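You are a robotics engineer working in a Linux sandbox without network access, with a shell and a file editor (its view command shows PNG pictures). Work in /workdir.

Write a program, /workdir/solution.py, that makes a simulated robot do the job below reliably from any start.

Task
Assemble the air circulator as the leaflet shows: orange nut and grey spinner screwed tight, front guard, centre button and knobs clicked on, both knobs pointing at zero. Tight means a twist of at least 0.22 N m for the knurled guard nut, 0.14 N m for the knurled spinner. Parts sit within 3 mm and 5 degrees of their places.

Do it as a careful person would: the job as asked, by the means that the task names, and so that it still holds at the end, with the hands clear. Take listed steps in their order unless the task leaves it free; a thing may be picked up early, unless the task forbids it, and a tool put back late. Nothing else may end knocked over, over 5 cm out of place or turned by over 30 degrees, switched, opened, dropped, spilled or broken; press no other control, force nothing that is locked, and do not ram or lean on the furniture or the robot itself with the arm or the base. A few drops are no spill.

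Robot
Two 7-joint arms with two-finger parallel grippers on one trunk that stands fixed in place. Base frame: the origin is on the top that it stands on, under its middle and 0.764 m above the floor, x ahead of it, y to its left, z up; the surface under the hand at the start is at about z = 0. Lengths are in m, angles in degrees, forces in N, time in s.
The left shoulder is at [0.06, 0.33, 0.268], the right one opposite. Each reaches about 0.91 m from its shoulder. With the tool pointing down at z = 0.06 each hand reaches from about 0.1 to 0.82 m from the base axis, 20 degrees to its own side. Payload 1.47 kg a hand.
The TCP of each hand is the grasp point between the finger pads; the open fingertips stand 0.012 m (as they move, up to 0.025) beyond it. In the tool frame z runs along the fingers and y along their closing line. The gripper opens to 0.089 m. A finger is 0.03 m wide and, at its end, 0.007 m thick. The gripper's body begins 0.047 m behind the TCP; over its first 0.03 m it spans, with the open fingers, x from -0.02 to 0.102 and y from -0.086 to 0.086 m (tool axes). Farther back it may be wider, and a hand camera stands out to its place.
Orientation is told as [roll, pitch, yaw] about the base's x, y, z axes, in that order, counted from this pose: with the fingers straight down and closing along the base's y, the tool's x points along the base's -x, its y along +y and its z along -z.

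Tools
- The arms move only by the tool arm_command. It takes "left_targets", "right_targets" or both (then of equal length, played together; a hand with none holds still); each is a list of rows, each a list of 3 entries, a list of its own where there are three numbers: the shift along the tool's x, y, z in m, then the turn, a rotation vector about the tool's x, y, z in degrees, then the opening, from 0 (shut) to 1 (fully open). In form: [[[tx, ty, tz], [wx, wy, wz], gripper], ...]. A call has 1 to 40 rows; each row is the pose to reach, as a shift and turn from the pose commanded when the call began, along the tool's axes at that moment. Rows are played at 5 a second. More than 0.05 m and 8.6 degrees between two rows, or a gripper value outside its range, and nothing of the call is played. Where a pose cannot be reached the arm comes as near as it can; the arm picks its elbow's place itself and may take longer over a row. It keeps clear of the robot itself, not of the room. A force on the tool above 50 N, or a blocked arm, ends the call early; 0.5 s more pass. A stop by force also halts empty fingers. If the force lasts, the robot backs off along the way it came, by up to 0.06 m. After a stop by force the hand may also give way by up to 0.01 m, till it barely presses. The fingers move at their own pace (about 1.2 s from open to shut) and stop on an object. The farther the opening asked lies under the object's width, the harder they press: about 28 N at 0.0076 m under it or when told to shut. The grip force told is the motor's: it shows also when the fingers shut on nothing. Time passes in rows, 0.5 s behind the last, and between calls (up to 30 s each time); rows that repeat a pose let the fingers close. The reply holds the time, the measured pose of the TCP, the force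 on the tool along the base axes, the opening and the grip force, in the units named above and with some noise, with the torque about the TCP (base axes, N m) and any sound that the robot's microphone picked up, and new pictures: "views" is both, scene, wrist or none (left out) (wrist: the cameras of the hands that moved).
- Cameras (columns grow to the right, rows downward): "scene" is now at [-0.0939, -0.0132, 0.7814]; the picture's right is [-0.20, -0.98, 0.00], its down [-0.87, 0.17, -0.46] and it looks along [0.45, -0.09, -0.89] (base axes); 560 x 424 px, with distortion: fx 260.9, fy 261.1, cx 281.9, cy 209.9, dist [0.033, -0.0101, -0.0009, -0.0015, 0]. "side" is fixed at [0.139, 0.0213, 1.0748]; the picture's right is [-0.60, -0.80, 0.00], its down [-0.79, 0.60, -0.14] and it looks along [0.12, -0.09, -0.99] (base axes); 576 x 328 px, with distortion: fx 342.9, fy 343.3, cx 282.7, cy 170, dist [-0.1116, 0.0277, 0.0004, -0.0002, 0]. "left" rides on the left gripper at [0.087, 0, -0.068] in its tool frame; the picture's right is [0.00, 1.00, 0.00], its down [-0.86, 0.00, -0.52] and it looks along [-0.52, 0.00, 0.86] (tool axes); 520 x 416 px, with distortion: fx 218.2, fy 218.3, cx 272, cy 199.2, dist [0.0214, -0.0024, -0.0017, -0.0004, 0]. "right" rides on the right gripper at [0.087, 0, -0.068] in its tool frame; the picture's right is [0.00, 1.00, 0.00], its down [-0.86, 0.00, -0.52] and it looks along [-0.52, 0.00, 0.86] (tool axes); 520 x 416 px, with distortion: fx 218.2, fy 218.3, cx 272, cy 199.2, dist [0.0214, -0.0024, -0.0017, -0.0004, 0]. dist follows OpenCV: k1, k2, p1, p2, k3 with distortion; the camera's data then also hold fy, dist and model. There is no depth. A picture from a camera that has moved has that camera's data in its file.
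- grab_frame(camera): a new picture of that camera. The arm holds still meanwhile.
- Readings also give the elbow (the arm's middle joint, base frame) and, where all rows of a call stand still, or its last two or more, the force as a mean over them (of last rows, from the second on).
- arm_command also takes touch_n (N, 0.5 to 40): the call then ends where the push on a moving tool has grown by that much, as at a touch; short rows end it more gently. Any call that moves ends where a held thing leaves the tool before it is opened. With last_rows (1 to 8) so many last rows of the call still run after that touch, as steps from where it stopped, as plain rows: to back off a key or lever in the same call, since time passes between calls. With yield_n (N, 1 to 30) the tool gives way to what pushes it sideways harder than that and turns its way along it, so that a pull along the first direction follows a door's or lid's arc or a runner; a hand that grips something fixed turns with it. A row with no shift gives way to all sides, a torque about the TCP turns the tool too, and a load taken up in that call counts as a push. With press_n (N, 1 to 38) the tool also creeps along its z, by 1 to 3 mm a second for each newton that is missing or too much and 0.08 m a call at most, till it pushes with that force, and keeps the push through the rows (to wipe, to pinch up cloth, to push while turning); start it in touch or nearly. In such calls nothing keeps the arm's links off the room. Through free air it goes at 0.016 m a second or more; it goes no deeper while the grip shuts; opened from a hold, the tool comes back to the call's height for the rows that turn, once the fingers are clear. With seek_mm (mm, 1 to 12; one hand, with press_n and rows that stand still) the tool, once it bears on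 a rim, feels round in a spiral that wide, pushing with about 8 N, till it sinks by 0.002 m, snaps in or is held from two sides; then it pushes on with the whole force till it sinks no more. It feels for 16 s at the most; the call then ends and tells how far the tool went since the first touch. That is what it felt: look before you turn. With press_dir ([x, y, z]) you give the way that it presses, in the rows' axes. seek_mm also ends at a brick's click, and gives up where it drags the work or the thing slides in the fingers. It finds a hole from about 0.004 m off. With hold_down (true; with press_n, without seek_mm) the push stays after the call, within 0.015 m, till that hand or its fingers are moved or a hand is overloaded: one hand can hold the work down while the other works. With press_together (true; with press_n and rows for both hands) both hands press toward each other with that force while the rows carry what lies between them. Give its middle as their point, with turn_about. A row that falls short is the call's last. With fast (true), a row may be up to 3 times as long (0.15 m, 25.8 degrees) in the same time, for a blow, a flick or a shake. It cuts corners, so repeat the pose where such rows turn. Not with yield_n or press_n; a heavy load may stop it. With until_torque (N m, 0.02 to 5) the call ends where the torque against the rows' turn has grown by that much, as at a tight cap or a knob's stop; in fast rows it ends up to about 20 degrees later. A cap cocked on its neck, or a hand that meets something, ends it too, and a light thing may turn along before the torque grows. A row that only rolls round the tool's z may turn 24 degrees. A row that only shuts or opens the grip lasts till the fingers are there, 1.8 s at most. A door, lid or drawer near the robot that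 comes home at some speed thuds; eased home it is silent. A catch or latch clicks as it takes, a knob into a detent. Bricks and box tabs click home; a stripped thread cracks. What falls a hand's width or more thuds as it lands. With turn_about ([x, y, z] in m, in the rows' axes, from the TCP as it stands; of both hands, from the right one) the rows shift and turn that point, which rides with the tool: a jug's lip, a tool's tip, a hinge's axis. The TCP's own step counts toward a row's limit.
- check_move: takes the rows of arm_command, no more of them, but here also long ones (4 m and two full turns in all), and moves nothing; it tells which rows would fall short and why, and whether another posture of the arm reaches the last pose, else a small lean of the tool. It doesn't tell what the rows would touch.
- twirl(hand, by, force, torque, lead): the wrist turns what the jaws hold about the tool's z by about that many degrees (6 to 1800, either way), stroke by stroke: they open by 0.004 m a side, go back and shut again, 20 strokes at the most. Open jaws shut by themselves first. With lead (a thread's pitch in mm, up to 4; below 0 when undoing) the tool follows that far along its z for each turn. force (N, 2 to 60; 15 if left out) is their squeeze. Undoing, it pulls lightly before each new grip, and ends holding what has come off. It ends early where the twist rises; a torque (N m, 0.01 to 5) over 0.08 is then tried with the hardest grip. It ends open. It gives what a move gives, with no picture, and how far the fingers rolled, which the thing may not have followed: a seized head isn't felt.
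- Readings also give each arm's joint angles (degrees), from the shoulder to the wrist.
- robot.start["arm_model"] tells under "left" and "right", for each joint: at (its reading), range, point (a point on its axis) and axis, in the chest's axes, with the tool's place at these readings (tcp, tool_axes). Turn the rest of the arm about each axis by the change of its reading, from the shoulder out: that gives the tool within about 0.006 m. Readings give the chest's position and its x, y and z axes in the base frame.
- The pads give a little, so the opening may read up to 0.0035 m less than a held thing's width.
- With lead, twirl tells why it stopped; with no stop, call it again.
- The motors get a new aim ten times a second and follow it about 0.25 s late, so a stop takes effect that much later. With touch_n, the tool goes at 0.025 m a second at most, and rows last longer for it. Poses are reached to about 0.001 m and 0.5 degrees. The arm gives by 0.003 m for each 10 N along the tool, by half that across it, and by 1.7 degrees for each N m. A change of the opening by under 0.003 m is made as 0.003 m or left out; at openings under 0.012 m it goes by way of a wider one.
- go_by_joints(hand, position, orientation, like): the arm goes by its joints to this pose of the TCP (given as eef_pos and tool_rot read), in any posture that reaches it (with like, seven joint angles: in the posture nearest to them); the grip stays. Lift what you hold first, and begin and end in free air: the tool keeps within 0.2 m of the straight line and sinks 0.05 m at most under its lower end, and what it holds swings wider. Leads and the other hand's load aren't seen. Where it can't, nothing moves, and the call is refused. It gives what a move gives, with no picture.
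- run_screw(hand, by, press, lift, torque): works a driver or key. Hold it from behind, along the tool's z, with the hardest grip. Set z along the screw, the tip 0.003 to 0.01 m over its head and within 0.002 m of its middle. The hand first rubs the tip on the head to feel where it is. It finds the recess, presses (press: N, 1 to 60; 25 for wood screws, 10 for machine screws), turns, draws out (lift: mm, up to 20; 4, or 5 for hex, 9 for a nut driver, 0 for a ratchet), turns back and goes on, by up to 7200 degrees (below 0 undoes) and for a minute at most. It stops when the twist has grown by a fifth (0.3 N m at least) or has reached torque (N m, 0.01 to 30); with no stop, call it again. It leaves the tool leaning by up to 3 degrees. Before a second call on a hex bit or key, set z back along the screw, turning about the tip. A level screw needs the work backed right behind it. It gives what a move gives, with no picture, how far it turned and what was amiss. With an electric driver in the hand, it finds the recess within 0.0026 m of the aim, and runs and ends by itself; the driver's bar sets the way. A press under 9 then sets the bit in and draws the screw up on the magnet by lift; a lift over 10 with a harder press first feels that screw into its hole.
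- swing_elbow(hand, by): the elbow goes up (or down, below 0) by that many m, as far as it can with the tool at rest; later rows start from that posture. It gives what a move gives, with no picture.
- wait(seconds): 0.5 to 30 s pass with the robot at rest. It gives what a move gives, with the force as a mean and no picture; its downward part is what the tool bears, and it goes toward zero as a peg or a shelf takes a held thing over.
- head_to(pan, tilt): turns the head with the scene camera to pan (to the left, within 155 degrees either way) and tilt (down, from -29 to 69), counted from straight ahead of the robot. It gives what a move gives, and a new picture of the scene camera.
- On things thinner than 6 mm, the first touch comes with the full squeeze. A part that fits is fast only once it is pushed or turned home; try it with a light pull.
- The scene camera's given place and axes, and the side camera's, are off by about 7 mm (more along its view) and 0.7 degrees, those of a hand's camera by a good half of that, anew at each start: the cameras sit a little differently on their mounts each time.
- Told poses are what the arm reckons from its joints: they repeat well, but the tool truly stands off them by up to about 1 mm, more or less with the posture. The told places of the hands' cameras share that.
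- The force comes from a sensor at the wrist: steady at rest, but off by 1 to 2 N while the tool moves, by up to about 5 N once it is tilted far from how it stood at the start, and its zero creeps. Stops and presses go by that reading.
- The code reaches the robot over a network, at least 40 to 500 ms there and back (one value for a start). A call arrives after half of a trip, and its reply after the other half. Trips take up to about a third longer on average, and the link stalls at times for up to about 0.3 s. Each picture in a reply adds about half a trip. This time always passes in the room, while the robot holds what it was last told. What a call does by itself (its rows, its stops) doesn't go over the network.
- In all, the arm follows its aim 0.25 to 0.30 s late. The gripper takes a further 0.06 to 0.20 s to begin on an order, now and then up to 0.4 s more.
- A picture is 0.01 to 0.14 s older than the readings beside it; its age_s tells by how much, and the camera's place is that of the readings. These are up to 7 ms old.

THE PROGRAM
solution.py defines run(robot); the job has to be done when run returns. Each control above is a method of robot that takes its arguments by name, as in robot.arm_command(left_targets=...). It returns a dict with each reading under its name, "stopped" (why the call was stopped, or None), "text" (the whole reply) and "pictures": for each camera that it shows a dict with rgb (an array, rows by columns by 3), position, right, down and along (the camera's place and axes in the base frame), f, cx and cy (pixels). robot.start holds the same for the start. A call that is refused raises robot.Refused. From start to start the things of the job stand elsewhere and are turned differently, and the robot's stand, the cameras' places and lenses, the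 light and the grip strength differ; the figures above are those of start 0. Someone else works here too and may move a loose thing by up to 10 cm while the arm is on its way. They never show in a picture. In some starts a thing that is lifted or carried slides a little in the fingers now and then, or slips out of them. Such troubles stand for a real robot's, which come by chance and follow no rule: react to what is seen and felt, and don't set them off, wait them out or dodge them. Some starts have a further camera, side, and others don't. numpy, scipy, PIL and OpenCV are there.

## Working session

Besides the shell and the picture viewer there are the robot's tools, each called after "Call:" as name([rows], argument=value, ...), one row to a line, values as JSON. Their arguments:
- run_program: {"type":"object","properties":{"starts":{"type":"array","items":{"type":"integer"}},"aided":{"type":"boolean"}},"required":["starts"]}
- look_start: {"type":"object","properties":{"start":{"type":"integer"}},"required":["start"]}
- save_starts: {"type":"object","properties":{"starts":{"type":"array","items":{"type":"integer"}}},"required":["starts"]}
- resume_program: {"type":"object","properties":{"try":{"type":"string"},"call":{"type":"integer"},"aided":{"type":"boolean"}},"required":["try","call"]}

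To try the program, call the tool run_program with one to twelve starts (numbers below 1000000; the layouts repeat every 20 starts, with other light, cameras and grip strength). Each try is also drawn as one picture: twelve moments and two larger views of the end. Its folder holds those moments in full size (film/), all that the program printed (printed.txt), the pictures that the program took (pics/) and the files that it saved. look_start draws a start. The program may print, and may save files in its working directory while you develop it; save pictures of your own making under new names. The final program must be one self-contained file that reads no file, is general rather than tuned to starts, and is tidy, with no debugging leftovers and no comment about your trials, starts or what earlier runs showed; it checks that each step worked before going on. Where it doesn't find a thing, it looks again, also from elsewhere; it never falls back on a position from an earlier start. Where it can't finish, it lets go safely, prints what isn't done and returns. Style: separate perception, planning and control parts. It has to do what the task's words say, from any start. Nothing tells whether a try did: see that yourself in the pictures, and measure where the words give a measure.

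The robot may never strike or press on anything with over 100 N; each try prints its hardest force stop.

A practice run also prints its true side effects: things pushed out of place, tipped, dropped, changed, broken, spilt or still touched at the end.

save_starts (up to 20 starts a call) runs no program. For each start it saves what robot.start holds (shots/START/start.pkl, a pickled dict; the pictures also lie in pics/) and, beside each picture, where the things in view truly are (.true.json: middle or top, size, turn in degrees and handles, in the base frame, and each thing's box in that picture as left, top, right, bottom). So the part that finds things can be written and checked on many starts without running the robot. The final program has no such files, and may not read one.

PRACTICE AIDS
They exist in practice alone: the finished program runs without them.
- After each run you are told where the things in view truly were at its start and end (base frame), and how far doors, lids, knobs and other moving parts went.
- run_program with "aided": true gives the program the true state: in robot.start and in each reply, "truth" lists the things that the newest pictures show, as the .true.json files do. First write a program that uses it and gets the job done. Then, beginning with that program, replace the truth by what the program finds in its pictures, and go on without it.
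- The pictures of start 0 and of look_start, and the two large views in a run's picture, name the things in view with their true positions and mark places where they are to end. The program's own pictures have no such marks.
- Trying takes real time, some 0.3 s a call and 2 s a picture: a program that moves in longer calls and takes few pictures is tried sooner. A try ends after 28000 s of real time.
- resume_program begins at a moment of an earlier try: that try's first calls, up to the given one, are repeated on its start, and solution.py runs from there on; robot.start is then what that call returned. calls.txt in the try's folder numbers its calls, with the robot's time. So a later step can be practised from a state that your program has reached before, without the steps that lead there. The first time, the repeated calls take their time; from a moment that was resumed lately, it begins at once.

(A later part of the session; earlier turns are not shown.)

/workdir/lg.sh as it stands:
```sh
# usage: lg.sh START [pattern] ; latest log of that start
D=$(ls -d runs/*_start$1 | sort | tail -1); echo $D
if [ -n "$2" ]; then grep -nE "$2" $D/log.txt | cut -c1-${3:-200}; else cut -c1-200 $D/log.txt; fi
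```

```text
truly, at the start (base frame, m): fan motor stand middle [0.362, -0.196, 0.082], turned -93.0 degrees; rear fan guard middle [0.408, 0.082, 0.032], turned -90.0 degrees; fan rotor middle [0.252, -0.031, 0.022], turned -90.0 degrees; knurled guard nut middle [0.343, -0.309, 0.015], turned 95.0 degrees; knurled spinner middle [0.256, -0.317, 0.019], turned -90.0 degrees; front fan guard middle [0.405, -0.463, 0.038], turned -90.0 degrees; centre button middle [0.25, -0.392, 0.017], turned -90.0 degrees; fan control knob middle [0.254, 0.098, 0.018], turned -90.0 degrees; fan control knob middle [0.25, -0.482, 0.018], turned -90.0 degrees; air circulator leaflet middle [0.63, -0.145, 0.133], turned -91.0 degrees; air circulator kit board middle [0.342, -0.193, 0.005], turned -90.0 degrees; tape measure middle [0.62, -0.425, 0.033], turned -60.0 degrees; rubber mallet middle [0.36, -0.7, 0.029], turned 6.0 degrees
truly, at the end (base frame, m): fan motor stand middle [0.361, -0.197, 0.082], turned -93.0 degrees; rear fan guard middle [0.4, -0.198, 0.122], turned -92.0 degrees; fan rotor middle [0.396, -0.197, 0.131], turned -173.0 degrees; knurled guard nut middle [0.4, -0.199, 0.108], turned -38.0 degrees; knurled spinner middle [0.46, -0.166, 0.117], turned 139.0 degrees; front fan guard middle [0.405, -0.463, 0.038], turned -90.0 degrees; centre button middle [0.25, -0.392, 0.017], turned -90.0 degrees; fan control knob middle [0.294, -0.162, 0.046], turned -94.0 degrees; fan control knob middle [0.291, -0.224, 0.046], turned -92.0 degrees; right tool box catch middle [0.338, -0.877, 0.132], turned to 0.0 degrees (shut 0.0, open 100.0); white side panel middle [0.414, 0.762, 0.116], turned -80.0 degrees
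truly, parts that move: right tool box catch turns from 0 (shut) to 100 (open) degrees: 0 at the start, 0 to 0 on the way, 0 at the end; spray bottle trigger turns from 0 (shut) to 20 (open) degrees: -0 at the start, -0 to -0 on the way, -0 at the end; left tool box catch turns from 0 (shut) to 100 (open) degrees: 0 at the start, 0 to 0 on the way, 0 at the end; tool box lid turns from 0 (shut) to 105 (open) degrees: -0 at the start, -0 to -0 on the way, -0 at the end
Mishap: the knob slipped out of the fingers.
Mishap: the knob has moved.
Mishap: the guard nut was dropped on purpose.
Mishap: the rotor was dropped on purpose.
Mishap: the spinner was dropped on purpose.
Moving the rotor to get at the spinner.
Mishap: the spinner is out of reach.
Moving the rotor to get at the spinner.
Mishap: the rotor slipped out of the fingers.
Moving the rotor to get at the spinner.
Mishap: the rotor slipped out of the fingers.
Moving the rotor to get at the spinner.
Moving the rotor to get at the spinner.
Moving the rotor to get at the spinner.
Moving the rotor to get at the spinner.
Moving the rotor to get at the spinner.
Mishap: the rotor slipped out of the fingers.
Moving the rotor to get at the spinner.
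Moving the rotor to get at the spinner.
Mishap: the rotor slipped out of the fingers.
Moving the rotor to get at the spinner.
Moving the rotor to get at the spinner.
Mishap: the rotor is out of reach.
Mishap: the rotor is out of reach.
Not done: the rotor is not mounted; the spinner is not mounted; the front guard is not mounted; the centre button is not mounted.
cpu 488 real 3321 calls 1518 looks 377

start 514: the program ran to its end; ended at 6173 s after 2979 calls; force stops 0; side effects: none; picture: runs/071_start514/film.png
truly, at the start (base frame, m): fan motor stand middle [0.272, -0.03, 0.082], turned -90.0 degrees; rear fan guard middle [0.36, 0.245, 0.032], turned -90.0 degrees; fan rotor middle [0.204, 0.132, 0.022], turned -90.0 degrees; knurled guard nut middle [0.32, -0.142, 0.015], turned -166.0 degrees; knurled spinner middle [0.21, -0.155, 0.019], turned -90.0 degrees; front fan guard middle [0.36, -0.3, 0.038], turned -90.0 degrees; centre button middle [0.205, -0.23, 0.017], turned -90.0 degrees; fan control knob middle [0.205, 0.26, 0.018], turned -90.0 degrees; fan control knob middle [0.205, -0.32, 0.018], turned -90.0 degrees; spray bottle trigger middle [0.617, -0.566, 0.225], turned to -0.0 degrees (shut 0.0, open 20.0); right tool box catch middle [0.288, -0.677, 0.132], turned to 0.0 degrees (shut 0.0, open 100.0); left tool box catch middle [0.512, -0.677, 0.132], turned to 0.0 degrees (shut 0.0, open 100.0); rubber mallet middle [0.31, -0.5, 0.029], turned 6.0 degrees; tool box lid middle [0.4, -0.787, 0.166], turned to -0.0 degrees (shut 0.0, open 105.0); spray bottle middle [0.63, -0.6, 0.135], turned -70.0 degrees; air circulator leaflet middle [0.59, 0.054, 0.133], turned -91.0 degrees
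truly, at the end (base frame, m): fan motor stand middle [0.272, -0.03, 0.082], turned -90.0 degrees; rear fan guard middle [0.31, -0.03, 0.122], turned -136.0 degrees; fan rotor middle [0.306, -0.032, 0.131], turned -106.0 degrees; knurled guard nut middle [0.31, -0.03, 0.108], turned 180.0 degrees; knurled spinner middle [0.293, -0.092, 0.112], turned 122.0 degrees; front fan guard middle [0.36, -0.3, 0.038], turned -90.0 degrees; centre button middle [0.205, -0.23, 0.017], turned -90.0 degrees; fan control knob middle [0.203, 0.0, 0.046], turned -90.0 degrees; fan control knob middle [0.203, -0.062, 0.046], turned -90.0 degrees; right tool box catch middle [0.288, -0.677, 0.132], turned to 0.0 degrees (shut 0.0, open 100.0); tool box lid middle [0.4, -0.787, 0.166], turned to -0.0 degrees (shut 0.0, open 105.0); yellow t-shirt middle [0.027, -0.677, 0.011], its own corners (two of the hem, then the upper outer ends) [[0.136, -0.65, 0.013], [0.135, -0.725, 0.008], [0.056, -0.744, 0.009], [0.056, -0.614, 0.011]], the middle of its top edge [0.138, -0.673, 0.009], 29% lying open; white side panel middle [0.401, 0.707, 0.107], turned -77.0 degrees; clear screwdriver middle [0.233, 0.754, 0.006], turned -87.0 degrees
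truly, parts that move: spray bottle trigger turns from 0 (shut) to 20 (open) degrees: -0 at the start, -0 to -0 on the way, -0 at the end; right tool box catch turns from 0 (shut) to 100 (open) degrees: 0 at the start, 0 to 0 on the way, 0 at the end; left tool box catch turns from 0 (shut) to 100 (open) degrees: 0 at the start, 0 to 0 on the way, 0 at the end; tool box lid turns from 0 (shut) to 105 (open) degrees: -0 at the start, -0 to -0 on the way, -0 at the end
Mishap: the rear guard was dropped on purpose.
Mishap: the spinner was dropped on purpose.
Moving the rotor to get at the spinner.
Mishap: the spinner is out of reach.
Moving the rotor to get at the spinner.
Moving the rotor to get at the spinner.
Moving the rotor to get at the spinner.
Moving the rotor to get at the spinner.
Moving the rotor to get at the spinner.
Moving the rotor to get at the spinner.
Moving the rotor to get at the spinner.
Moving the rotor to get at the spinner.
Mishap: the rotor is caught.
Moving the rotor to get at the spinner.
Moving the rotor to get at the spinner.
Moving the rotor to get at the spinner.
Moving the rotor to get at the spinner.
Mishap: the spinner is nowhere to be seen.
Mishap: the spinner is nowhere to be seen.
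Not done: the spinner is not mounted; the front guard is not mounted; the centre button is not mounted.
cpu 1453 real 6447 calls 2464 looks 514

start 515: the program ran to its end; ended at 5103 s after 2366 calls; force stops 0; side effects: none; picture: runs/071_start515/film.png
truly, at the start (base frame, m): fan motor stand middle [0.339, -0.132, 0.082], turned -95.0 degrees; rear fan guard middle [0.36, 0.145, 0.032], turned -90.0 degrees; fan rotor middle [0.204, 0.032, 0.022], turned -90.0 degrees; knurled guard nut middle [0.31, -0.269, 0.015], turned 83.0 degrees; knurled spinner middle [0.21, -0.255, 0.019], turned -90.0 degrees; front fan guard middle [0.36, -0.4, 0.038], turned -90.0 degrees; centre button middle [0.205, -0.33, 0.017], turned -90.0 degrees; fan control knob middle [0.205, 0.16, 0.018], turned -90.0 degrees; fan control knob middle [0.205, -0.42, 0.018], turned -90.0 degrees; air circulator leaflet middle [0.59, -0.045, 0.133], turned -90.0 degrees; air circulator kit board middle [0.295, -0.13, 0.005], turned -90.0 degrees; spray bottle trigger middle [0.617, -0.666, 0.225], turned to -0.0 degrees (shut 0.0, open 20.0); rubber mallet middle [0.31, -0.6, 0.029], turned 6.0 degrees; right tool box catch middle [0.288, -0.777, 0.132], turned to 0.0 degrees (shut 0.0, open 100.0); left tool box catch middle [0.512, -0.777, 0.132], turned to 0.0 degrees (shut 0.0, open 100.0); tool box lid middle [0.4, -0.887, 0.166], turned to -0.0 degrees (shut 0.0, open 105.0)
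truly, at the end (base frame, m): fan motor stand middle [0.347, -0.126, 0.082], turned -93.0 degrees; rear fan guard middle [0.385, -0.129, 0.122], turned -88.0 degrees; fan rotor middle [0.389, -0.13, 0.131], turned 15.0 degrees; knurled guard nut middle [0.386, -0.128, 0.108], turned -167.0 degrees; knurled spinner middle [0.318, -0.145, 0.117], turned 103.0 degrees; front fan guard middle [0.362, -0.399, 0.038], turned -90.0 degrees; centre button middle [0.207, -0.329, 0.017], turned -90.0 degrees; fan control knob middle [0.277, -0.154, 0.046], turned -92.0 degrees; fan control knob middle [0.281, -0.092, 0.046], turned -94.0 degrees; right tool box catch middle [0.288, -0.777, 0.132], turned to 0.0 degrees (shut 0.0, open 100.0); tool box lid middle [0.4, -0.887, 0.166], turned to -0.0 degrees (shut 0.0, open 105.0); white side panel middle [0.402, 0.607, 0.107], turned -77.0 degrees; yellow t-shirt middle [0.026, -0.777, 0.011], its own corners (two of the hem, then the upper outer ends) [[0.136, -0.75, 0.013], [0.135, -0.825, 0.008], [0.056, -0.844, 0.009], [0.055, -0.714, 0.011]], the middle of its top edge [0.138, -0.773, 0.009], 29% lying open; white side panel middle [0.364, 0.861, 0.116], turned -80.0 degrees
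truly, parts that move: spray bottle trigger turns from 0 (shut) to 20 (open) degrees: -0 at the start, -0 to -0 on the way, -0 at the end; right tool box catch turns from 0 (shut) to 100 (open) degrees: 0 at the start, 0 to 0 on the way, 0 at the end; left tool box catch turns from 0 (shut) to 100 (open) degrees: 0 at the start, 0 to 0 on the way, 0 at the end; tool box lid turns from 0 (shut) to 105 (open) degrees: -0 at the start, -0 to -0 on the way, -0 at the end
Mishap: the spinner was dropped on purpose.
Moving the rotor to get at the spinner.
Mishap: the rotor slipped out of the fingers.
Mishap: the fingers did not close on the spinner.
Mishap: the spinner is out of reach.
Moving the rotor to get at the spinner.
Moving the rotor to get at the spinner.
Moving the rotor to get at the spinner.
Moving the rotor to get at the spinner.
Mishap: the rotor is caught.
Moving the rotor to get at the spinner.
Moving the rotor to get at the spinner.
Moving the rotor to get at the spinner.
Moving the rotor to get at the spinner.
Mishap: the rotor slipped out of the fingers.
Moving the rotor to get at the spinner.
Moving the rotor to get at the spinner.
Moving the rotor to get at the spinner.
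Mishap: the spinner is out of reach.
Not done: the spinner is not mounted; the front guard is not mounted; the centre button is not mounted.
cpu 892 real 5219 calls 1918 looks 447

start 518: the program ran to its end; ended at 1311 s after 691 calls; force stops 0; side effects: none; picture: runs/071_start518/film.png
truly, at the start (base frame, m): fan motor stand middle [0.371, 0.118, 0.082], turned -14.0 degrees; rear fan guard middle [0.36, 0.345, 0.032], turned -90.0 degrees; fan rotor middle [0.204, 0.232, 0.022], turned -90.0 degrees; knurled guard nut middle [0.305, -0.055, 0.015], turned -90.0 degrees; knurled spinner middle [0.21, -0.055, 0.019], turned -90.0 degrees; front fan guard middle [0.36, -0.2, 0.038], turned -90.0 degrees; centre button middle [0.205, -0.13, 0.017], turned -90.0 degrees; fan control knob middle [0.205, 0.36, 0.018], turned -90.0 degrees; fan control knob middle [0.205, -0.22, 0.018], turned -90.0 degrees; air circulator leaflet middle [0.585, 0.15, 0.133], turned -90.0 degrees; tape measure middle [0.57, -0.125, 0.033], turned -60.0 degrees; air circulator kit board middle [0.295, 0.07, 0.005], turned -90.0 degrees; rubber mallet middle [0.31, -0.4, 0.029], turned 6.0 degrees; blue cloth middle [0.45, 0.545, 0.012], its own corners [[0.405, 0.594, 0.003], [0.401, 0.584, 0.009], [0.385, 0.574, 0.009], [0.403, 0.592, 0.021]], 29% lying open; teal cloth middle [0.585, 0.538, 0.021], its own corners [[0.615, 0.556, 0.003], [0.65, 0.476, 0.013], [0.544, 0.419, 0.005], [0.551, 0.637, 0.007]], 30% lying open; spray bottle trigger middle [0.617, -0.466, 0.225], turned to -0.0 degrees (shut 0.0, open 20.0)
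truly, at the end (base frame, m): fan motor stand middle [0.372, 0.118, 0.082], turned -14.0 degrees; rear fan guard middle [0.381, 0.156, 0.122], turned -110.0 degrees; fan rotor middle [0.303, 0.22, 0.066], turned -98.0 degrees; knurled guard nut middle [0.381, 0.156, 0.108], turned -47.0 degrees; knurled spinner middle [0.21, -0.055, 0.019], turned -90.0 degrees; front fan guard middle [0.36, -0.2, 0.038], turned -90.0 degrees; centre button middle [0.205, -0.13, 0.017], turned -90.0 degrees; fan control knob middle [0.325, 0.059, 0.046], turned -13.0 degrees; fan control knob middle [0.385, 0.045, 0.046], turned -15.0 degrees; right tool box catch middle [0.288, -0.577, 0.132], turned to 0.0 degrees (shut 0.0, open 100.0); tool box lid middle [0.4, -0.687, 0.166], turned to -0.0 degrees (shut 0.0, open 105.0); yellow t-shirt middle [0.026, -0.577, 0.011], its own corners (two of the hem, then the upper outer ends) [[0.136, -0.55, 0.013], [0.135, -0.625, 0.008], [0.056, -0.644, 0.009], [0.056, -0.514, 0.011]], the middle of its top edge [0.138, -0.573, 0.009], 29% lying open; white side panel middle [0.402, 0.807, 0.107], turned -77.0 degrees
truly, parts that move: spray bottle trigger turns from 0 (shut) to 20 (open) degrees: -0 at the start, -0 to -0 on the way, -0 at the end; left tool box catch turns from 0 (shut) to 100 (open) degrees: 0 at the start, 0 to 0 on the way, 0 at the end; right tool box catch turns from 0 (shut) to 100 (open) degrees: 0 at the start, 0 to 0 on the way, 0 at the end; tool box lid turns from 0 (shut) to 105 (open) degrees: -0 at the start, -0 to -0 on the way, -0 at the end
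Mishap: the knob is not where it was.
Mishap: the knob is not where it was.
Mishap: the knob has moved.
Mishap: the guard nut slipped out of the fingers.
Mishap: the rotor was dropped on purpose.
Mishap: the rotor is nowhere to be seen.
Mishap: the rotor is nowhere to be seen.
Not done: the rotor is not mounted; the spinner is not mounted; the front guard is not mounted; the centre button is not mounted.
cpu 302 real 1628 calls 564 looks 126

start 519: the program ran to its end; ended at 521 s after 355 calls; force stops 0; side effects: none; picture: runs/071_start519/film.png
truly, at the start (base frame, m): fan motor stand middle [0.315, 0.03, 0.082], turned -90.0 degrees; rear fan guard middle [0.406, 0.304, 0.032], turned -90.0 degrees; fan rotor middle [0.249, 0.192, 0.022], turned -90.0 degrees; knurled guard nut middle [0.348, -0.095, 0.015], turned -90.0 degrees; knurled spinner middle [0.253, -0.094, 0.019], turned -90.0 degrees; front fan guard middle [0.402, -0.241, 0.038], turned -90.0 degrees; centre button middle [0.247, -0.169, 0.017], turned -90.0 degrees; fan control knob middle [0.251, 0.321, 0.018], turned -90.0 degrees; fan control knob middle [0.247, -0.259, 0.018], turned -90.0 degrees; air circulator kit board middle [0.339, 0.03, 0.005], turned -90.0 degrees; rubber mallet middle [0.36, -0.45, 0.029], turned 6.0 degrees; air circulator leaflet middle [0.639, 0.121, 0.133], turned -92.0 degrees; tape measure middle [0.62, -0.175, 0.033], turned -60.0 degrees; spray bottle trigger middle [0.667, -0.516, 0.225], turned to -0.0 degrees (shut 0.0, open 20.0); right tool box catch middle [0.338, -0.627, 0.132], turned to 0.0 degrees (shut 0.0, open 100.0); sponge middle [0.68, -0.38, 0.016]
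truly, at the end (base frame, m): fan motor stand middle [0.315, 0.03, 0.082], turned -90.0 degrees; rear fan guard middle [0.353, 0.029, 0.122], turned -134.0 degrees; fan rotor middle [0.249, 0.192, 0.022], turned -90.0 degrees; knurled guard nut middle [0.446, 0.186, 0.015], turned 24.0 degrees; knurled spinner middle [0.253, -0.094, 0.019], turned -90.0 degrees; front fan guard middle [0.402, -0.241, 0.038], turned -90.0 degrees; centre button middle [0.247, -0.169, 0.017], turned -90.0 degrees; fan control knob middle [0.247, 0.062, 0.046], turned -90.0 degrees; fan control knob middle [0.246, 0.0, 0.046], turned -91.0 degrees; air circulator leaflet middle [0.639, 0.121, 0.133], turned -92.0 degrees; air circulator kit board middle [0.339, 0.03, 0.005], turned -90.0 degrees; blue cloth middle [0.5, 0.495, 0.012], its own corners [[0.455, 0.544, 0.003], [0.451, 0.534, 0.009], [0.435, 0.524, 0.009], [0.453, 0.542, 0.021]], 29% lying open
truly, parts that move: spray bottle trigger turns from 0 (shut) to 20 (open) degrees: -0 at the start, -0 to -0 on the way, -0 at the end; right tool box catch turns from 0 (shut) to 100 (open) degrees: 0 at the start, 0 to 0 on the way, 0 at the end; left tool box catch turns from 0 (shut) to 100 (open) degrees: 0 at the start, 0 to 0 on the way, 0 at the end; tool box lid turns from 0 (shut) to 105 (open) degrees: -0 at the start, -0 to -0 on the way, -0 at the end
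Mishap: the guard nut was dropped on purpose.
Mishap: the guard nut slipped out of the fingers.
Mishap: the right hand cannot get to where it is needed.
Mishap: the right hand cannot get to where it is needed.
Mishap: the right hand cannot get to where it is needed.
Mishap: the right hand cannot get to where it is needed.
Mishap: the right hand cannot get to where it is needed.
Mishap: the right hand cannot get to where it is needed.
Not done: the guard nut is not mounted; the rotor is not mounted; the spinner is not mounted; the front guard is not mounted; the centre button is not mounted.
cpu 33 real 510 calls 300 looks 54
```

```bash
cd /workdir && L=runs/071_start519/log.txt; n=$(grep -n "slipped out" $L | head -1 | cut -d: -f1); sed -n "$((n-8)),\$p" $L | cut -c1-260 | head -70
```

```text
 485.8 r guard:put_down.travel.travel arm_co2  [ 0.3461 -0.0148  0.2168] h80.0 l19.4 F[ 1.5  0.6 -0.9] Mz-0.09 g0.0504 q3 0
 487.9 r guard:put_down.travel.travel go_by_  [0.3873 0.0611 0.2171] h99.6 l19.2 F[ 1.3  0.5 -1.1] Mz-0.08 g0.0504 q3 3
 489.3 r guard:put_down.travel.travel go_by_  [0.4232 0.1421 0.2166] h118.8 l19.3 F[ 1.2  0.8 -1.1] Mz-0.08 g0.0504 q3 1
 490.5 r guard:put_down.travel.travel arm_co1  [0.4239 0.1419 0.1873] h118.7 l19.2 F[ 1.1  1.1 -1.4] Mz-0.09 g0.0504 q3 1
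 491.6 r guard:put_down.travel.travel go_by_  [0.4329 0.1657 0.187 ] h124.2 l19.2 F[ 0.8  0.6 -1.5] Mz-0.06 g0.0504 q3 2
 492.9 r guard:put_down.travel.travel arm_co2  [0.4331 0.1659 0.1427] h124.6 l18.8 F[ 1.1  1.3 -1.1] Mz-0.09 g0.0504 q3 2
 494.0 r guard:put_down.travel.travel go_by_  [0.4418 0.1898 0.1422] h130.1 l18.8 F[ 0.7  0.9 -1.6] Mz-0.07 g0.0504 q3 3
 495.5 r guard:put_down.travel.travel arm_co4  [0.442  0.1889 0.0528] h129.9 l19.2 F[ 1.1  1.3 -0.8] Mz-0.09 g0.0273 q3 1 stopped in row 4 (right hand): the held thing left the tool; the commanded pose is now the measured one
>>> Mishap: the guard nut slipped out of the fingers.
 497.1 r -:free arm_co1  [0.4418 0.1886 0.0532] h129.9 l19.2 F[ 0.6  1.2 -1.2] Mz-0.07 g0.0372 q3 1
 498.2 r -:free arm_co2  [0.4355 0.1966 0.0812] h130.0 l19.2 F[ 0.9  0.7 -1.5] Mz-0.07 g0.0372 q3 2
        STATE 334
 500.3 r guard:park.travel.travel arm_co7  [0.4342 0.1946 0.2897] h130.0 l19.1 F[ 0.8  1.1 -1.8] Mz-0.08 g0.0372 q3 1 right hand out of reach, approached as far as the arm can: row 6 (row 6: the arm is stretched; short by 0.01 m
 501.2 r guard:park.travel.travel arm_co2  [0.434  0.1934 0.2925] h129.9 l19.2 F[ 1.   1.  -1.5] Mz-0.08 g0.0372 q3 1 right hand out of reach, approached as far as the arm can: row 1 (row 1: the arm is stretched; short by 0.021 
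 502.2 r guard:park.travel.travel arm_co2  [0.4338 0.1926 0.2946] h130.0 l19.2 F[ 1.   1.  -1.6] Mz-0.08 g0.0372 q3 1 right hand out of reach, approached as far as the arm can: row 1 (row 1: the arm is stretched; short by 0.02 m
>>> Mishap: the right hand cannot get to where it is needed.
        STATE 337
 503.1 r guard:park.travel.travel arm_co2  [0.433  0.1916 0.2988] h130.0 l19.2 F[ 0.9  1.2 -1.3] Mz-0.08 g0.0372 q3 0 right hand out of reach, approached as far as the arm can: row 1 (row 1: the arm is stretched; short by 0.019 
 505.1 r guard:park.travel.travel arm_co2  [0.4328 0.1914 0.3001] h130.0 l19.2 F[ 0.8  1.2 -1.2] Mz-0.09 g0.0372 q3 -0 right hand out of reach, approached as far as the arm can: row 1 (row 1: the arm is stretched; short by 0.018 
 506.0 r guard:park.travel.travel arm_co1  [0.4328 0.1914 0.3002] h130.0 l19.2 F[ 0.6  0.9 -1.4] Mz-0.07 g0.0372 q3 -0 right hand out of reach, approached as far as the arm can: row 1 (row 1: the arm is stretched; short by 0.04 m
>>> Mishap: the right hand cannot get to where it is needed.
        STATE 340
 507.3 r guard:park.travel.travel arm_co2  [0.4326 0.1898 0.304 ] h130.0 l18.9 F[ 0.2  0.4 -1.3] Mz-0.04 g0.0372 q3 -1 right hand out of reach, approached as far as the arm can: row 1 (row 1: the arm is stretched; short by 0.019 
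 508.4 r guard:park.travel.travel arm_co2  [0.4327 0.1899 0.3054] h129.9 l18.9 F[ 0.8  0.9 -1.7] Mz-0.08 g0.0372 q3 -1 right hand out of reach, approached as far as the arm can: row 1 (row 1: the arm is stretched; short by 0.02 m
 509.4 r guard:park.travel.travel arm_co1  [0.4326 0.1892 0.3065] h130.0 l18.9 F[ 0.6  1.  -1.4] Mz-0.07 g0.0372 q3 -1 right hand out of reach, approached as far as the arm can: row 1 (row 1: the arm is stretched; short by 0.039 
>>> Mishap: the right hand cannot get to where it is needed.
        STATE 343
 510.3 r guard:park.travel.travel arm_co1  [0.4318 0.189  0.3078] h130.0 l18.9 F[ 0.9  1.1 -1.7] Mz-0.09 g0.0372 q3 -1 right hand out of reach, approached as far as the arm can: row 1 (row 1: the arm is stretched; short by 0.028 
 511.5 r guard:park.travel.travel arm_co1  [0.4316 0.1873 0.3103] h130.0 l18.9 F[ 1.1  1.3 -1.3] Mz-0.09 g0.0372 q3 -1 right hand out of reach, approached as far as the arm can: row 1 (row 1: the arm is stretched; short by 0.027 
 512.6 r guard:park.travel.travel arm_co1  [0.4308 0.1871 0.312 ] h130.0 l18.8 F[ 1.1  0.7 -1.9] Mz-0.08 g0.0372 q3 -2 right hand out of reach, approached as far as the arm can: row 1 (row 1: the arm is stretched; short by 0.025 
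>>> Mishap: the right hand cannot get to where it is needed.
        STATE 346
 513.6 r guard:park.travel.travel arm_co1  [0.4311 0.1869 0.3129] h130.0 l18.8 F[ 0.6  1.1 -1.3] Mz-0.07 g0.0372 q3 -3 right hand out of reach, approached as far as the arm can: row 1 (row 1: the arm is stretched; short by 0.029 
 514.5 r guard:park.travel.travel arm_co1  [0.43   0.1862 0.3148] h130.0 l18.8 F[ 0.9  1.4 -1.3] Mz-0.1 g0.0372 q3 -3 right hand out of reach, approached as far as the arm can: row 1 (row 1: the arm is stretched; short by 0.027 
 515.5 r guard:park.travel.travel arm_co1  [0.4289 0.1849 0.3165] h129.9 l18.9 F[ 0.7  0.9 -1.3] Mz-0.07 g0.0372 q3 -3 right hand out of reach, approached as far as the arm can: row 1 (row 1: the arm is stretched; short by 0.026 
>>> Mishap: the right hand cannot get to where it is needed.
        STATE 349
 516.4 r guard:park.travel.travel arm_co1  [0.429  0.1838 0.3172] h129.9 l18.9 F[ 1.1  1.1 -1.4] Mz-0.09 g0.0372 q3 -5 right hand out of reach, approached as far as the arm can: row 1 (row 1: the arm is stretched; short by 0.014 
 517.4 r guard:park.travel.travel arm_co1  [0.4287 0.1842 0.3187] h130.0 l18.8 F[ 1.4  1.2 -1.5] Mz-0.1 g0.0372 q3 -7 right hand out of reach, approached as far as the arm can: row 1 (row 1: the arm is stretched; short by 0.013 
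 518.3 r guard:park.travel.travel arm_co1  [0.4288 0.1828 0.321 ] h130.0 l18.8 F[ 0.8  1.1 -1.5] Mz-0.07 g0.0372 q3 -7 right hand out of reach, approached as far as the arm can: row 1 (row 1: the arm is stretched; short by 0.012 
>>> Mishap: the right hand cannot get to where it is needed.
 519.3 r -:park.travel.travel arm_co1  [0.428  0.182  0.3215] h130.0 l18.5 F[ 1.1  1.4 -1.4] Mz-0.1 g0.0372 q3 -9 right hand out of reach, approached as far as the arm can: row 1 (row 1: the arm is stretched; short by 0.014 
 520.4 r -:park.travel.travel arm_co1  [0.428  0.1813 0.3229] h130.0 l18.5 F[ 1.3  1.  -1.3] Mz-0.09 g0.0372 q3 -10 right hand out of reach, approached as far as the arm can: row 1 (row 1: the arm is stretched; short by 0.013 
 521.4 r -:park.travel.travel arm_co1  [0.428  0.1808 0.3254] h130.1 l18.4 F[ 1.1  1.1 -1.5] Mz-0.09 g0.0372 q3 -10 right hand out of reach, approached as far as the arm can: row 1 (row 1: the arm is stretched; short by 0.01 m
>>> Not done: the guard nut is not mounted; the rotor is not mounted; the spinner is not mounted; the front guard is not mounted; the centre button is not mounted.
```

```bash
cd /workdir && sh lg.sh 500 'PLAN|RELOC|FOUND|>>>|STATE|locate \[' 200 | tail -32
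```

```text
300:        PLAN rotor right lean 0.0 swing 0.0 tilt 0.0 open 0.060 pick 70 put 40 cost 0.0
301:        RELOC spinner None
302:        PLAN spinner None
303:        PLAN front guard right lean 0.0 swing 0.0 tilt 0.0 open 0.064 pick 350 put 40 cost 0.0
304:        RELOC centre button (np.float64(1.6), 'right lean 19.0 swing 0.0 tilt 0.0 open 0.060 pick 10 put 120 cost 3.6', array([ 0.3029, -0.2576,  0.009 ]))
308:        locate [ 0.2046 -0.3083  0.009 ] yaw -0.4 q0.98 err [ 0.6 -1.3 -0. ] -0.4 tilt 0
311:        locate [ 0.204  -0.3084  0.009 ] yaw -0.4 q0.78 err [-0.  -1.4 -0. ] -0.4 tilt 0
324:        PLAN centre button right lean 13.0 swing 0.0 tilt 0.0 open 0.060 pick 310 put 40 cost 1.6
325:        PLAN rear guard left lean 0.0 swing 0.0 tilt 0.0 open 0.030 pick 50 put 310 cost 0.1
348:        locate [0.361  0.1685 0.009 ] yaw -0.4 q0.90 err [-0.   1.5 -0. ] -0.4 tilt 0
351:        locate [0.3609 0.168  0.009 ] yaw -0.4 q0.83 err [-0.1  1.  -0. ] -0.4 tilt 0
377:        STATE 315
378:        PLAN guard nut left lean 0.0 swing 0.0 tilt 0.0 open 0.072 pick 190 put 300 cost 1.1
388:        locate [0.411  0.0279 0.009 ] yaw 219.9 q0.90 err [ 1.   1.9 -0. ] -0.1 tilt 0
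391:        locate [0.4114 0.028  0.009 ] yaw 219.9 q0.78 err [ 1.4  2.  -0. ] -0.1 tilt 0
445:        STATE 376
446:        PLAN rotor right lean 0.0 swing 0.0 tilt 0.0 open 0.060 pick 70 put 40 cost 0.0
471:        locate [0.208  0.0566 0.009 ] yaw -0.4 q1.00 err [-0.1 -1.1 -0. ] -0.4 tilt 0
474:        locate [0.2079 0.0562 0.009 ] yaw -0.4 q0.96 err [-0.2 -1.5 -0. ] -0.4 tilt 0
501:        STATE 424
502:        RELOC spinner None
503:        PLAN spinner None
504:>>> Mishap: no hand can bring the spinner to the stand.
505:        STATE 424
543:        FOUND lost False astray True spinner [ 0.1547 -0.2743  0.019 ] tilt 0 toward 0 q0.93 err [ 0.7 -0.3  0. ] true tilt 0
544:        RELOC spinner None
545:>>> Mishap: the spinner is out of reach.
546:        STATE 443
581:        FOUND lost False astray True spinner [ 0.1548 -0.2743  0.019 ] tilt 0 toward 0 q0.93 err [ 0.8 -0.3  0. ] true tilt 0
582:        RELOC spinner None
583:>>> Mishap: the spinner is out of reach.
590:>>> Not done: the spinner is not mounted; the front guard is not mounted; the centre button is not mounted.
```

```bash
cd /workdir && ls && wc -l src/*.py && cat mk.sh && cat dev/hooks.py
```

```text
__pycache__
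ctl0.py
data
data_cal.pkl
dev
e1.py
e2.py
final.py
fl.sh
geo.py
kin.py
lg.sh
lib0.py
mk.sh
mont.py
pics
runs
shots
solution.py
solution_067.py
src
src_049
src_052
src_067
src_071
start0
t1.py
tl.sh
truth.py
v
    88 src/10_geometry.py
    44 src/15_gripper.py
   196 src/20_kit.py
    93 src/30_view.py
   135 src/31_search.py
    99 src/32_fit.py
   100 src/34_stray.py
    82 src/40_kinematics.py
   181 src/42_scene.py
   377 src/44_planner.py
   194 src/50_hand.py
   260 src/52_workplace.py
   396 src/60_job.py
  2245 total
cat src/*.py > final.py; if [ "$1" = final ]; then cp final.py solution.py; else cat final.py dev/hooks.py > solution.py; fi; python -m py_compile solution.py && wc -l final.py


# ---- development hooks ----
import pickle, sys, time, traceback, os
INJECT = {'knob': 0.5, 'rear guard': 0.3, 'guard nut': 0.4, 'rotor': 0.5, 'spinner': 0.7, 'front guard': 0.6, 'centre button': 0.8}; UNTIL = None
FLIP = set()
np.set_printoptions(precision=4, suppress=True, linewidth=220)
_LOG = open('log.txt', 'w'); _N = [0, 0]; _CUR = {}
def log(*a): print(*a, file=_LOG, flush=True)
_print = print
def print(*a, **k):
    _print(*a, **k)
    if 'file' not in k: log('>>>', *a)
_NAMES = set(dir(Assembly)) | {'find', 'look_round', 'shows_seated', 'calibrate', 'inspect_stand', 'locate', 'board_view', 'park', 'travel', 'feel', 'press', 'ease', 'bear_on'}
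_NAMES -= {'run', 'advance'}
def _where():
    f = sys._getframe(2); names = []; it = None
    while f:
        n = f.f_code.co_name
        if n in _NAMES: names.append(n)
        if it is None and hasattr(f.f_locals.get('item'), 'part'): it = f.f_locals['item']
        f = f.f_back
    return (it.part.name.split()[0] if it else '-'), '.'.join(names[::-1][-3:])
_call = Hand.call
def call(self, tool, may_stop=False, **kw):
    w = _where(); _N[0] += 1
    try: return _call(self, tool, may_stop, **kw)
    except Refusal as e:
        log('   REFUSED', tool, e); raise
    finally:
        r = self.reading; rows = kw.get(self.side + '_targets')
        extra = [l[:110] for l in r['text'].split('\n') if not l.startswith(('clock', 'left_', 'right_', 'chest', 'head pan', 'left joints', 'right joints', 'taken', 'truth', 'stops so far'))]
        p = self.pose
        log(f"{r['clock']:6.1f} {self.side[0]} {w[0]}:{w[1]} {tool[:6]}{len(rows) if rows else ''}", kw.get('press_n', ''), p.position, f"h{p.heading:.1f} l{p.lean:.1f} F{self.read('contact_force').round(1)} Mz{self.read('moment')[2]} g{self.gap} q3 {self.read('joint angles')[2]:.0f}", *extra)
Hand.call = call
class _Spy:
    def __init__(s, robot): s.r = robot; s.last = None; s.n = 0
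    def __getattr__(s, k):
        f = getattr(s.r, k)
        if k in ('start', 'Refused'): return f
        def g(**kw):
            s.n += 1; r = f(**kw)
            if k == 'grab_frame': s.last = r
            return r
        return g
_look = Hand.look
def look(self):
    v = _look(self); w = _where(); _N[1] += 1
    d = dict(v.picture); d.update(hand=self.side, tcp=self.position, axes=self.axes, gap=self.gap, truth=self.robot.last.get('truth'), mount=self.mount.copy(),
                                  grip=None if self.grip is None else (self.grip.part.name, self.grip.lean, self.grip.foot, self.grip.turn), wood=v.wood)
    d['state'] = _state()
    name = f'{_N[1]:03d}_{w[0]}_{w[1].split(".")[-1]}.pkl'; pickle.dump(d, open(name, 'wb')); v.truth = d['truth']; _CUR['view'] = v
    for t in v.truth or []: _CUR.setdefault('truth', {})[t['name']] = t
    t = ''
    if self.grip is not None and d['truth']:
        T = _truth(self.grip.part, self.grip.place(self.pose).position)
        if T: t = f'held est-true {(self.grip.place(self.pose).position - T[0].position) * 1e3} tilt {T[1]} yaw {wrap(self.grip.place(self.pose).yaw - T[0].yaw):.1f}'
    log('       look', name, t); return v
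Hand.look = look
def _pl(p): return None if p is None else (p.position, p.yaw, p.tip.as_quat(), p.quality)
def _state():
    job = _JOB[0]; sc = job.scene
    return dict(stand=_pl(sc.stand), board=sc.board and (_pl(sc.board.place), sc.board.half), start={k: v for k, v in _JOB[1].items() if k != 'pictures'},
                held=None if sc.held is None else sc.items.index(sc.held), working=job.place.hands.index(job.place.working),
                items=[(_pl(i.place), i.lost, i.astray, i.turns, i.mounted) for i in sc.items], moves=[i.moves for i in sc.items],
                hands=[(h.mount.copy(), h.wood, h.opening) for h in job.place.hands])
def _unpl(p): return None if p is None else Place(p[0], p[1], Rotation.from_quat(p[2]), p[3])
def _restore(sc, st):
    sc.stand = _unpl(st['stand']); sc.board = Area(_unpl(st['board'][0]), st['board'][1]); sc.held = None if st['held'] is None else sc.items[st['held']]
    for i, s in zip(sc.items, st['items']): i.place = _unpl(s[0]); i.lost, i.astray, i.turns, i.mounted = s[1:]
_KEY = {'stand': 'motor', 'knob': 'knob', 'rear guard': 'rear fan', 'guard nut': 'nut', 'rotor': 'rotor', 'spinner': 'spinner', 'front guard': 'front fan', 'centre button': 'button'}
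def _truth(part, near):
    out = []
    for t in _CUR['view'].truth or []:
        if _KEY[part.name] in t['name']:
            y = t['yaw'] + 90; c = np.array(t['centre'])
            if part.name == 'stand': c = c + 0.038 * unit(y)
            if part.name == 'rotor': c = c + about_z(y) @ [0.0031, 0.0037, 0]
            out.append((Place(at_height(c, t['foot_top_z'][0]), y), t['tilt'], np.array(t['centre'])))
    return min(out, key=lambda p: level_distance(p[0].position, near), default=None)
def _report(tag, part, p):
    if p is None: return log('       ', tag, 'NONE')
    T = _truth(part, p.position)
    log('       ', tag, p.position, f'yaw {p.yaw:.1f} q{p.quality:.2f}', f'err {((p.position - T[0].position) * 1e3).round(1)} {wrap(p.yaw - T[0].yaw):.1f} tilt {T[1]}' if T else '')
def _stray(tag, part, p):
    c = p.to_base(part.height / 2 * UP); T = _truth(part, c)
    log('       ', tag, part.name, c, f'tilt {p.tilt:.0f} toward {bearing(p.axes[:, 2]):.0f} q{p.quality:.2f}', f'err {((c - T[2]) * 1e3).round(1)} true tilt {T[1]}' if T else 'not in view')
def _wrap(cls, name, after):
    f = getattr(cls, name)
    def g(self, *a, **k):
        r = f(self, *a, **k); after(self, r, *a); return r
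    g.__name__ = name; setattr(cls, name, g)
_examine = examine
def examine(views, part, *a):
    p = _examine(views, part, *a); _stray('EXAMINE', part, p); return p
_wrap(Workplace, 'locate', lambda s, r, hand, item, *a: _report('locate', item.part, r))
_wrap(Workplace, 'inspect_stand', lambda s, r, *a: _report('stand', STAND, s.scene.stand))
_wrap(Workplace, 'find', lambda s, r, item, *a: _stray(f'FOUND lost {item.lost} astray {item.astray}', item.part, item.place))
_wrap(Workplace, 'shows_seated', lambda s, r, *a: log('        seated', r))
_wrap(Workplace, 'calibrate', lambda s, r, hand: (_report('calibrated', STAND, s.scene.stand), log('        mount', hand.mount, r)))
_wrap(Workplace, 'identify', lambda s, r, *a: log('        items', [(i.part.name[:5], None if i.place is None else (i.place.position[:2].round(3).tolist(), round(i.place.quality, 2))) for i in s.scene.loose()]))
def _plan(p): return None if p is None else f'{p.arm.side} lean {p.grip.lean} swing {p.grip.swing} tilt {p.grip.tilt} open {p.opening:.3f} pick {p.pick_heading:.0f} put {p.put_heading:.0f} cost {p.cost:.1f}'
_wrap(Assembly, 'make_handy', lambda s, r, item: log('        PLAN', item.part.name, _plan(r)))
_wrap(Planner, 'passing', lambda s, r, item, place: r and log('        PASS', item.part.name, place.position, r.arm.side, r.pick_heading, r.cost))
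_wrap(Planner, 'relocation', lambda s, r, item: log('        RELOC', item.part.name, r and (round(r[0], 1), _plan(r[1]), r[2])))
_put_on = Assembly.put_on
def put_on(self, hand, item, heading):
    if item.part in (KNOB, FRONT_GUARD): hand.look()
    return _put_on(self, hand, item, heading)
Assembly.put_on = put_on
_wrap(Assembly, 'close_on', lambda s, r, hand, *a: hand.look())
_advance = Assembly.advance
def advance(self, loose):
    n = self.place.robot.n; pickle.dump(_state(), open(f'state_{n}.pkl', 'wb')); log('        STATE', n)
    return _advance(self, loose)
Assembly.advance = advance
_travel = Workplace.travel
def travel(self, hand, goal):
    name = hand.grip and hand.grip.part.name
    if INJECT.get(name, 0) > 0 and sys._getframe(1).f_code.co_name == 'mount':
        rng = _JOB[2]; chance = INJECT[name]; INJECT[name] -= 1
        if rng.uniform() < chance:
            poses = [hand.pose] + hand.arm.path(hand.pose, goal); ends = self.planner.low_way(poses, *self.outfit(hand))
            p = poses[min(int(rng.uniform(0.2, 1.15) * len(poses)), len(poses) - 1)]
            p = p.at(self.planner.transit_height([p], *self.outfit(hand), 0.0) + rng.uniform(0, 0.04))
            p = replace(p, lean=float(np.clip(p.lean + rng.uniform(-15, 15), -26, 26))).shifted(0.015 * UP)
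            _travel(self, hand, p); log('        INJECT', name)
            grip = hand.grip; hand.open(grip.part.width + 0.01); hand.shut(); hand.dropped_at = grip.place(hand.pose)
            raise Slip(f'the {name} was dropped on purpose')
    return _travel(self, hand, goal)
Workplace.travel = travel
_JOB = []
_mount = Assembly.mount
def mount(self, item, plan):
    if item.part.name in FLIP:
        part = item.part; g = Grip.shared(part); solids = self.scene.solids(item)
        arm, costs = min(((a, self.planner.pick_costs(a, g, item.place, part.opening, solids)) for a in self.planner.arms), key=lambda o: o[1].min())
        if not np.isfinite(costs.min()):
            o = self.planner.relocation(item); self.relocate(item, *o[1:]); return
        FLIP.remove(part.name); log('        FLIP', part.name); shared = Grip.shared; Grip.shared = lambda p: shared(p, 180.0)
        try: self.turn_over(item, Plan(arm, g, part.opening, Planner.HEADINGS[costs.argmin()], None, 0))
        finally: Grip.shared = shared
        if part is not NUT: item.place = Place(at_height(item.place.position, BOARD_TOP))
        item.lost = True; log('        FLIPPED', part.name); return
    _mount(self, item, plan)
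    if item.part.name == UNTIL: raise Stuck('far enough')
Assembly.mount = mount
_init = Assembly.__init__
def init(self, robot):
    if robot.start['clock'] < 5:
        _JOB.extend([self, robot.start, np.random.default_rng(int(abs(robot.start['left_eef_pos'][0]) * 1e4) + int(robot.start['pictures']['scene']['rgb'].sum()))]); return _init(self, robot)
    name = min(os.listdir('/workdir/dev/states'), key=lambda t: abs(float(t) - robot.start['clock'])); log('RESUME', name, robot.start['clock'])
    st = pickle.load(open('/workdir/dev/states/' + name, 'rb')); now = robot.start; robot.start = st['start']
    _JOB.extend([self, st['start'], np.random.default_rng(int(time.time()))]); _init(self, robot); _restore(self.scene, st)
    self.place.working = self.place.hands[st['working']]; self.place.prepare = lambda: None
    for h, s in zip(self.place.hands, st['hands']): h.mount, h.wood, h.opening = s; h.reading = now
    robot.n = st['n']; INJECT.clear(); FLIP.clear(); globals()['UNTIL'] = st.get('until')
Assembly.__init__ = init
_run = run
def run(robot):
    t0 = time.process_time(); t1 = time.time()
    try: _run(_Spy(robot))
    except Exception: log(traceback.format_exc()); raise
    finally: _print('cpu %.0f real %.0f calls %d looks %d' % (time.process_time() - t0, time.time() - t1, *_N))
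```

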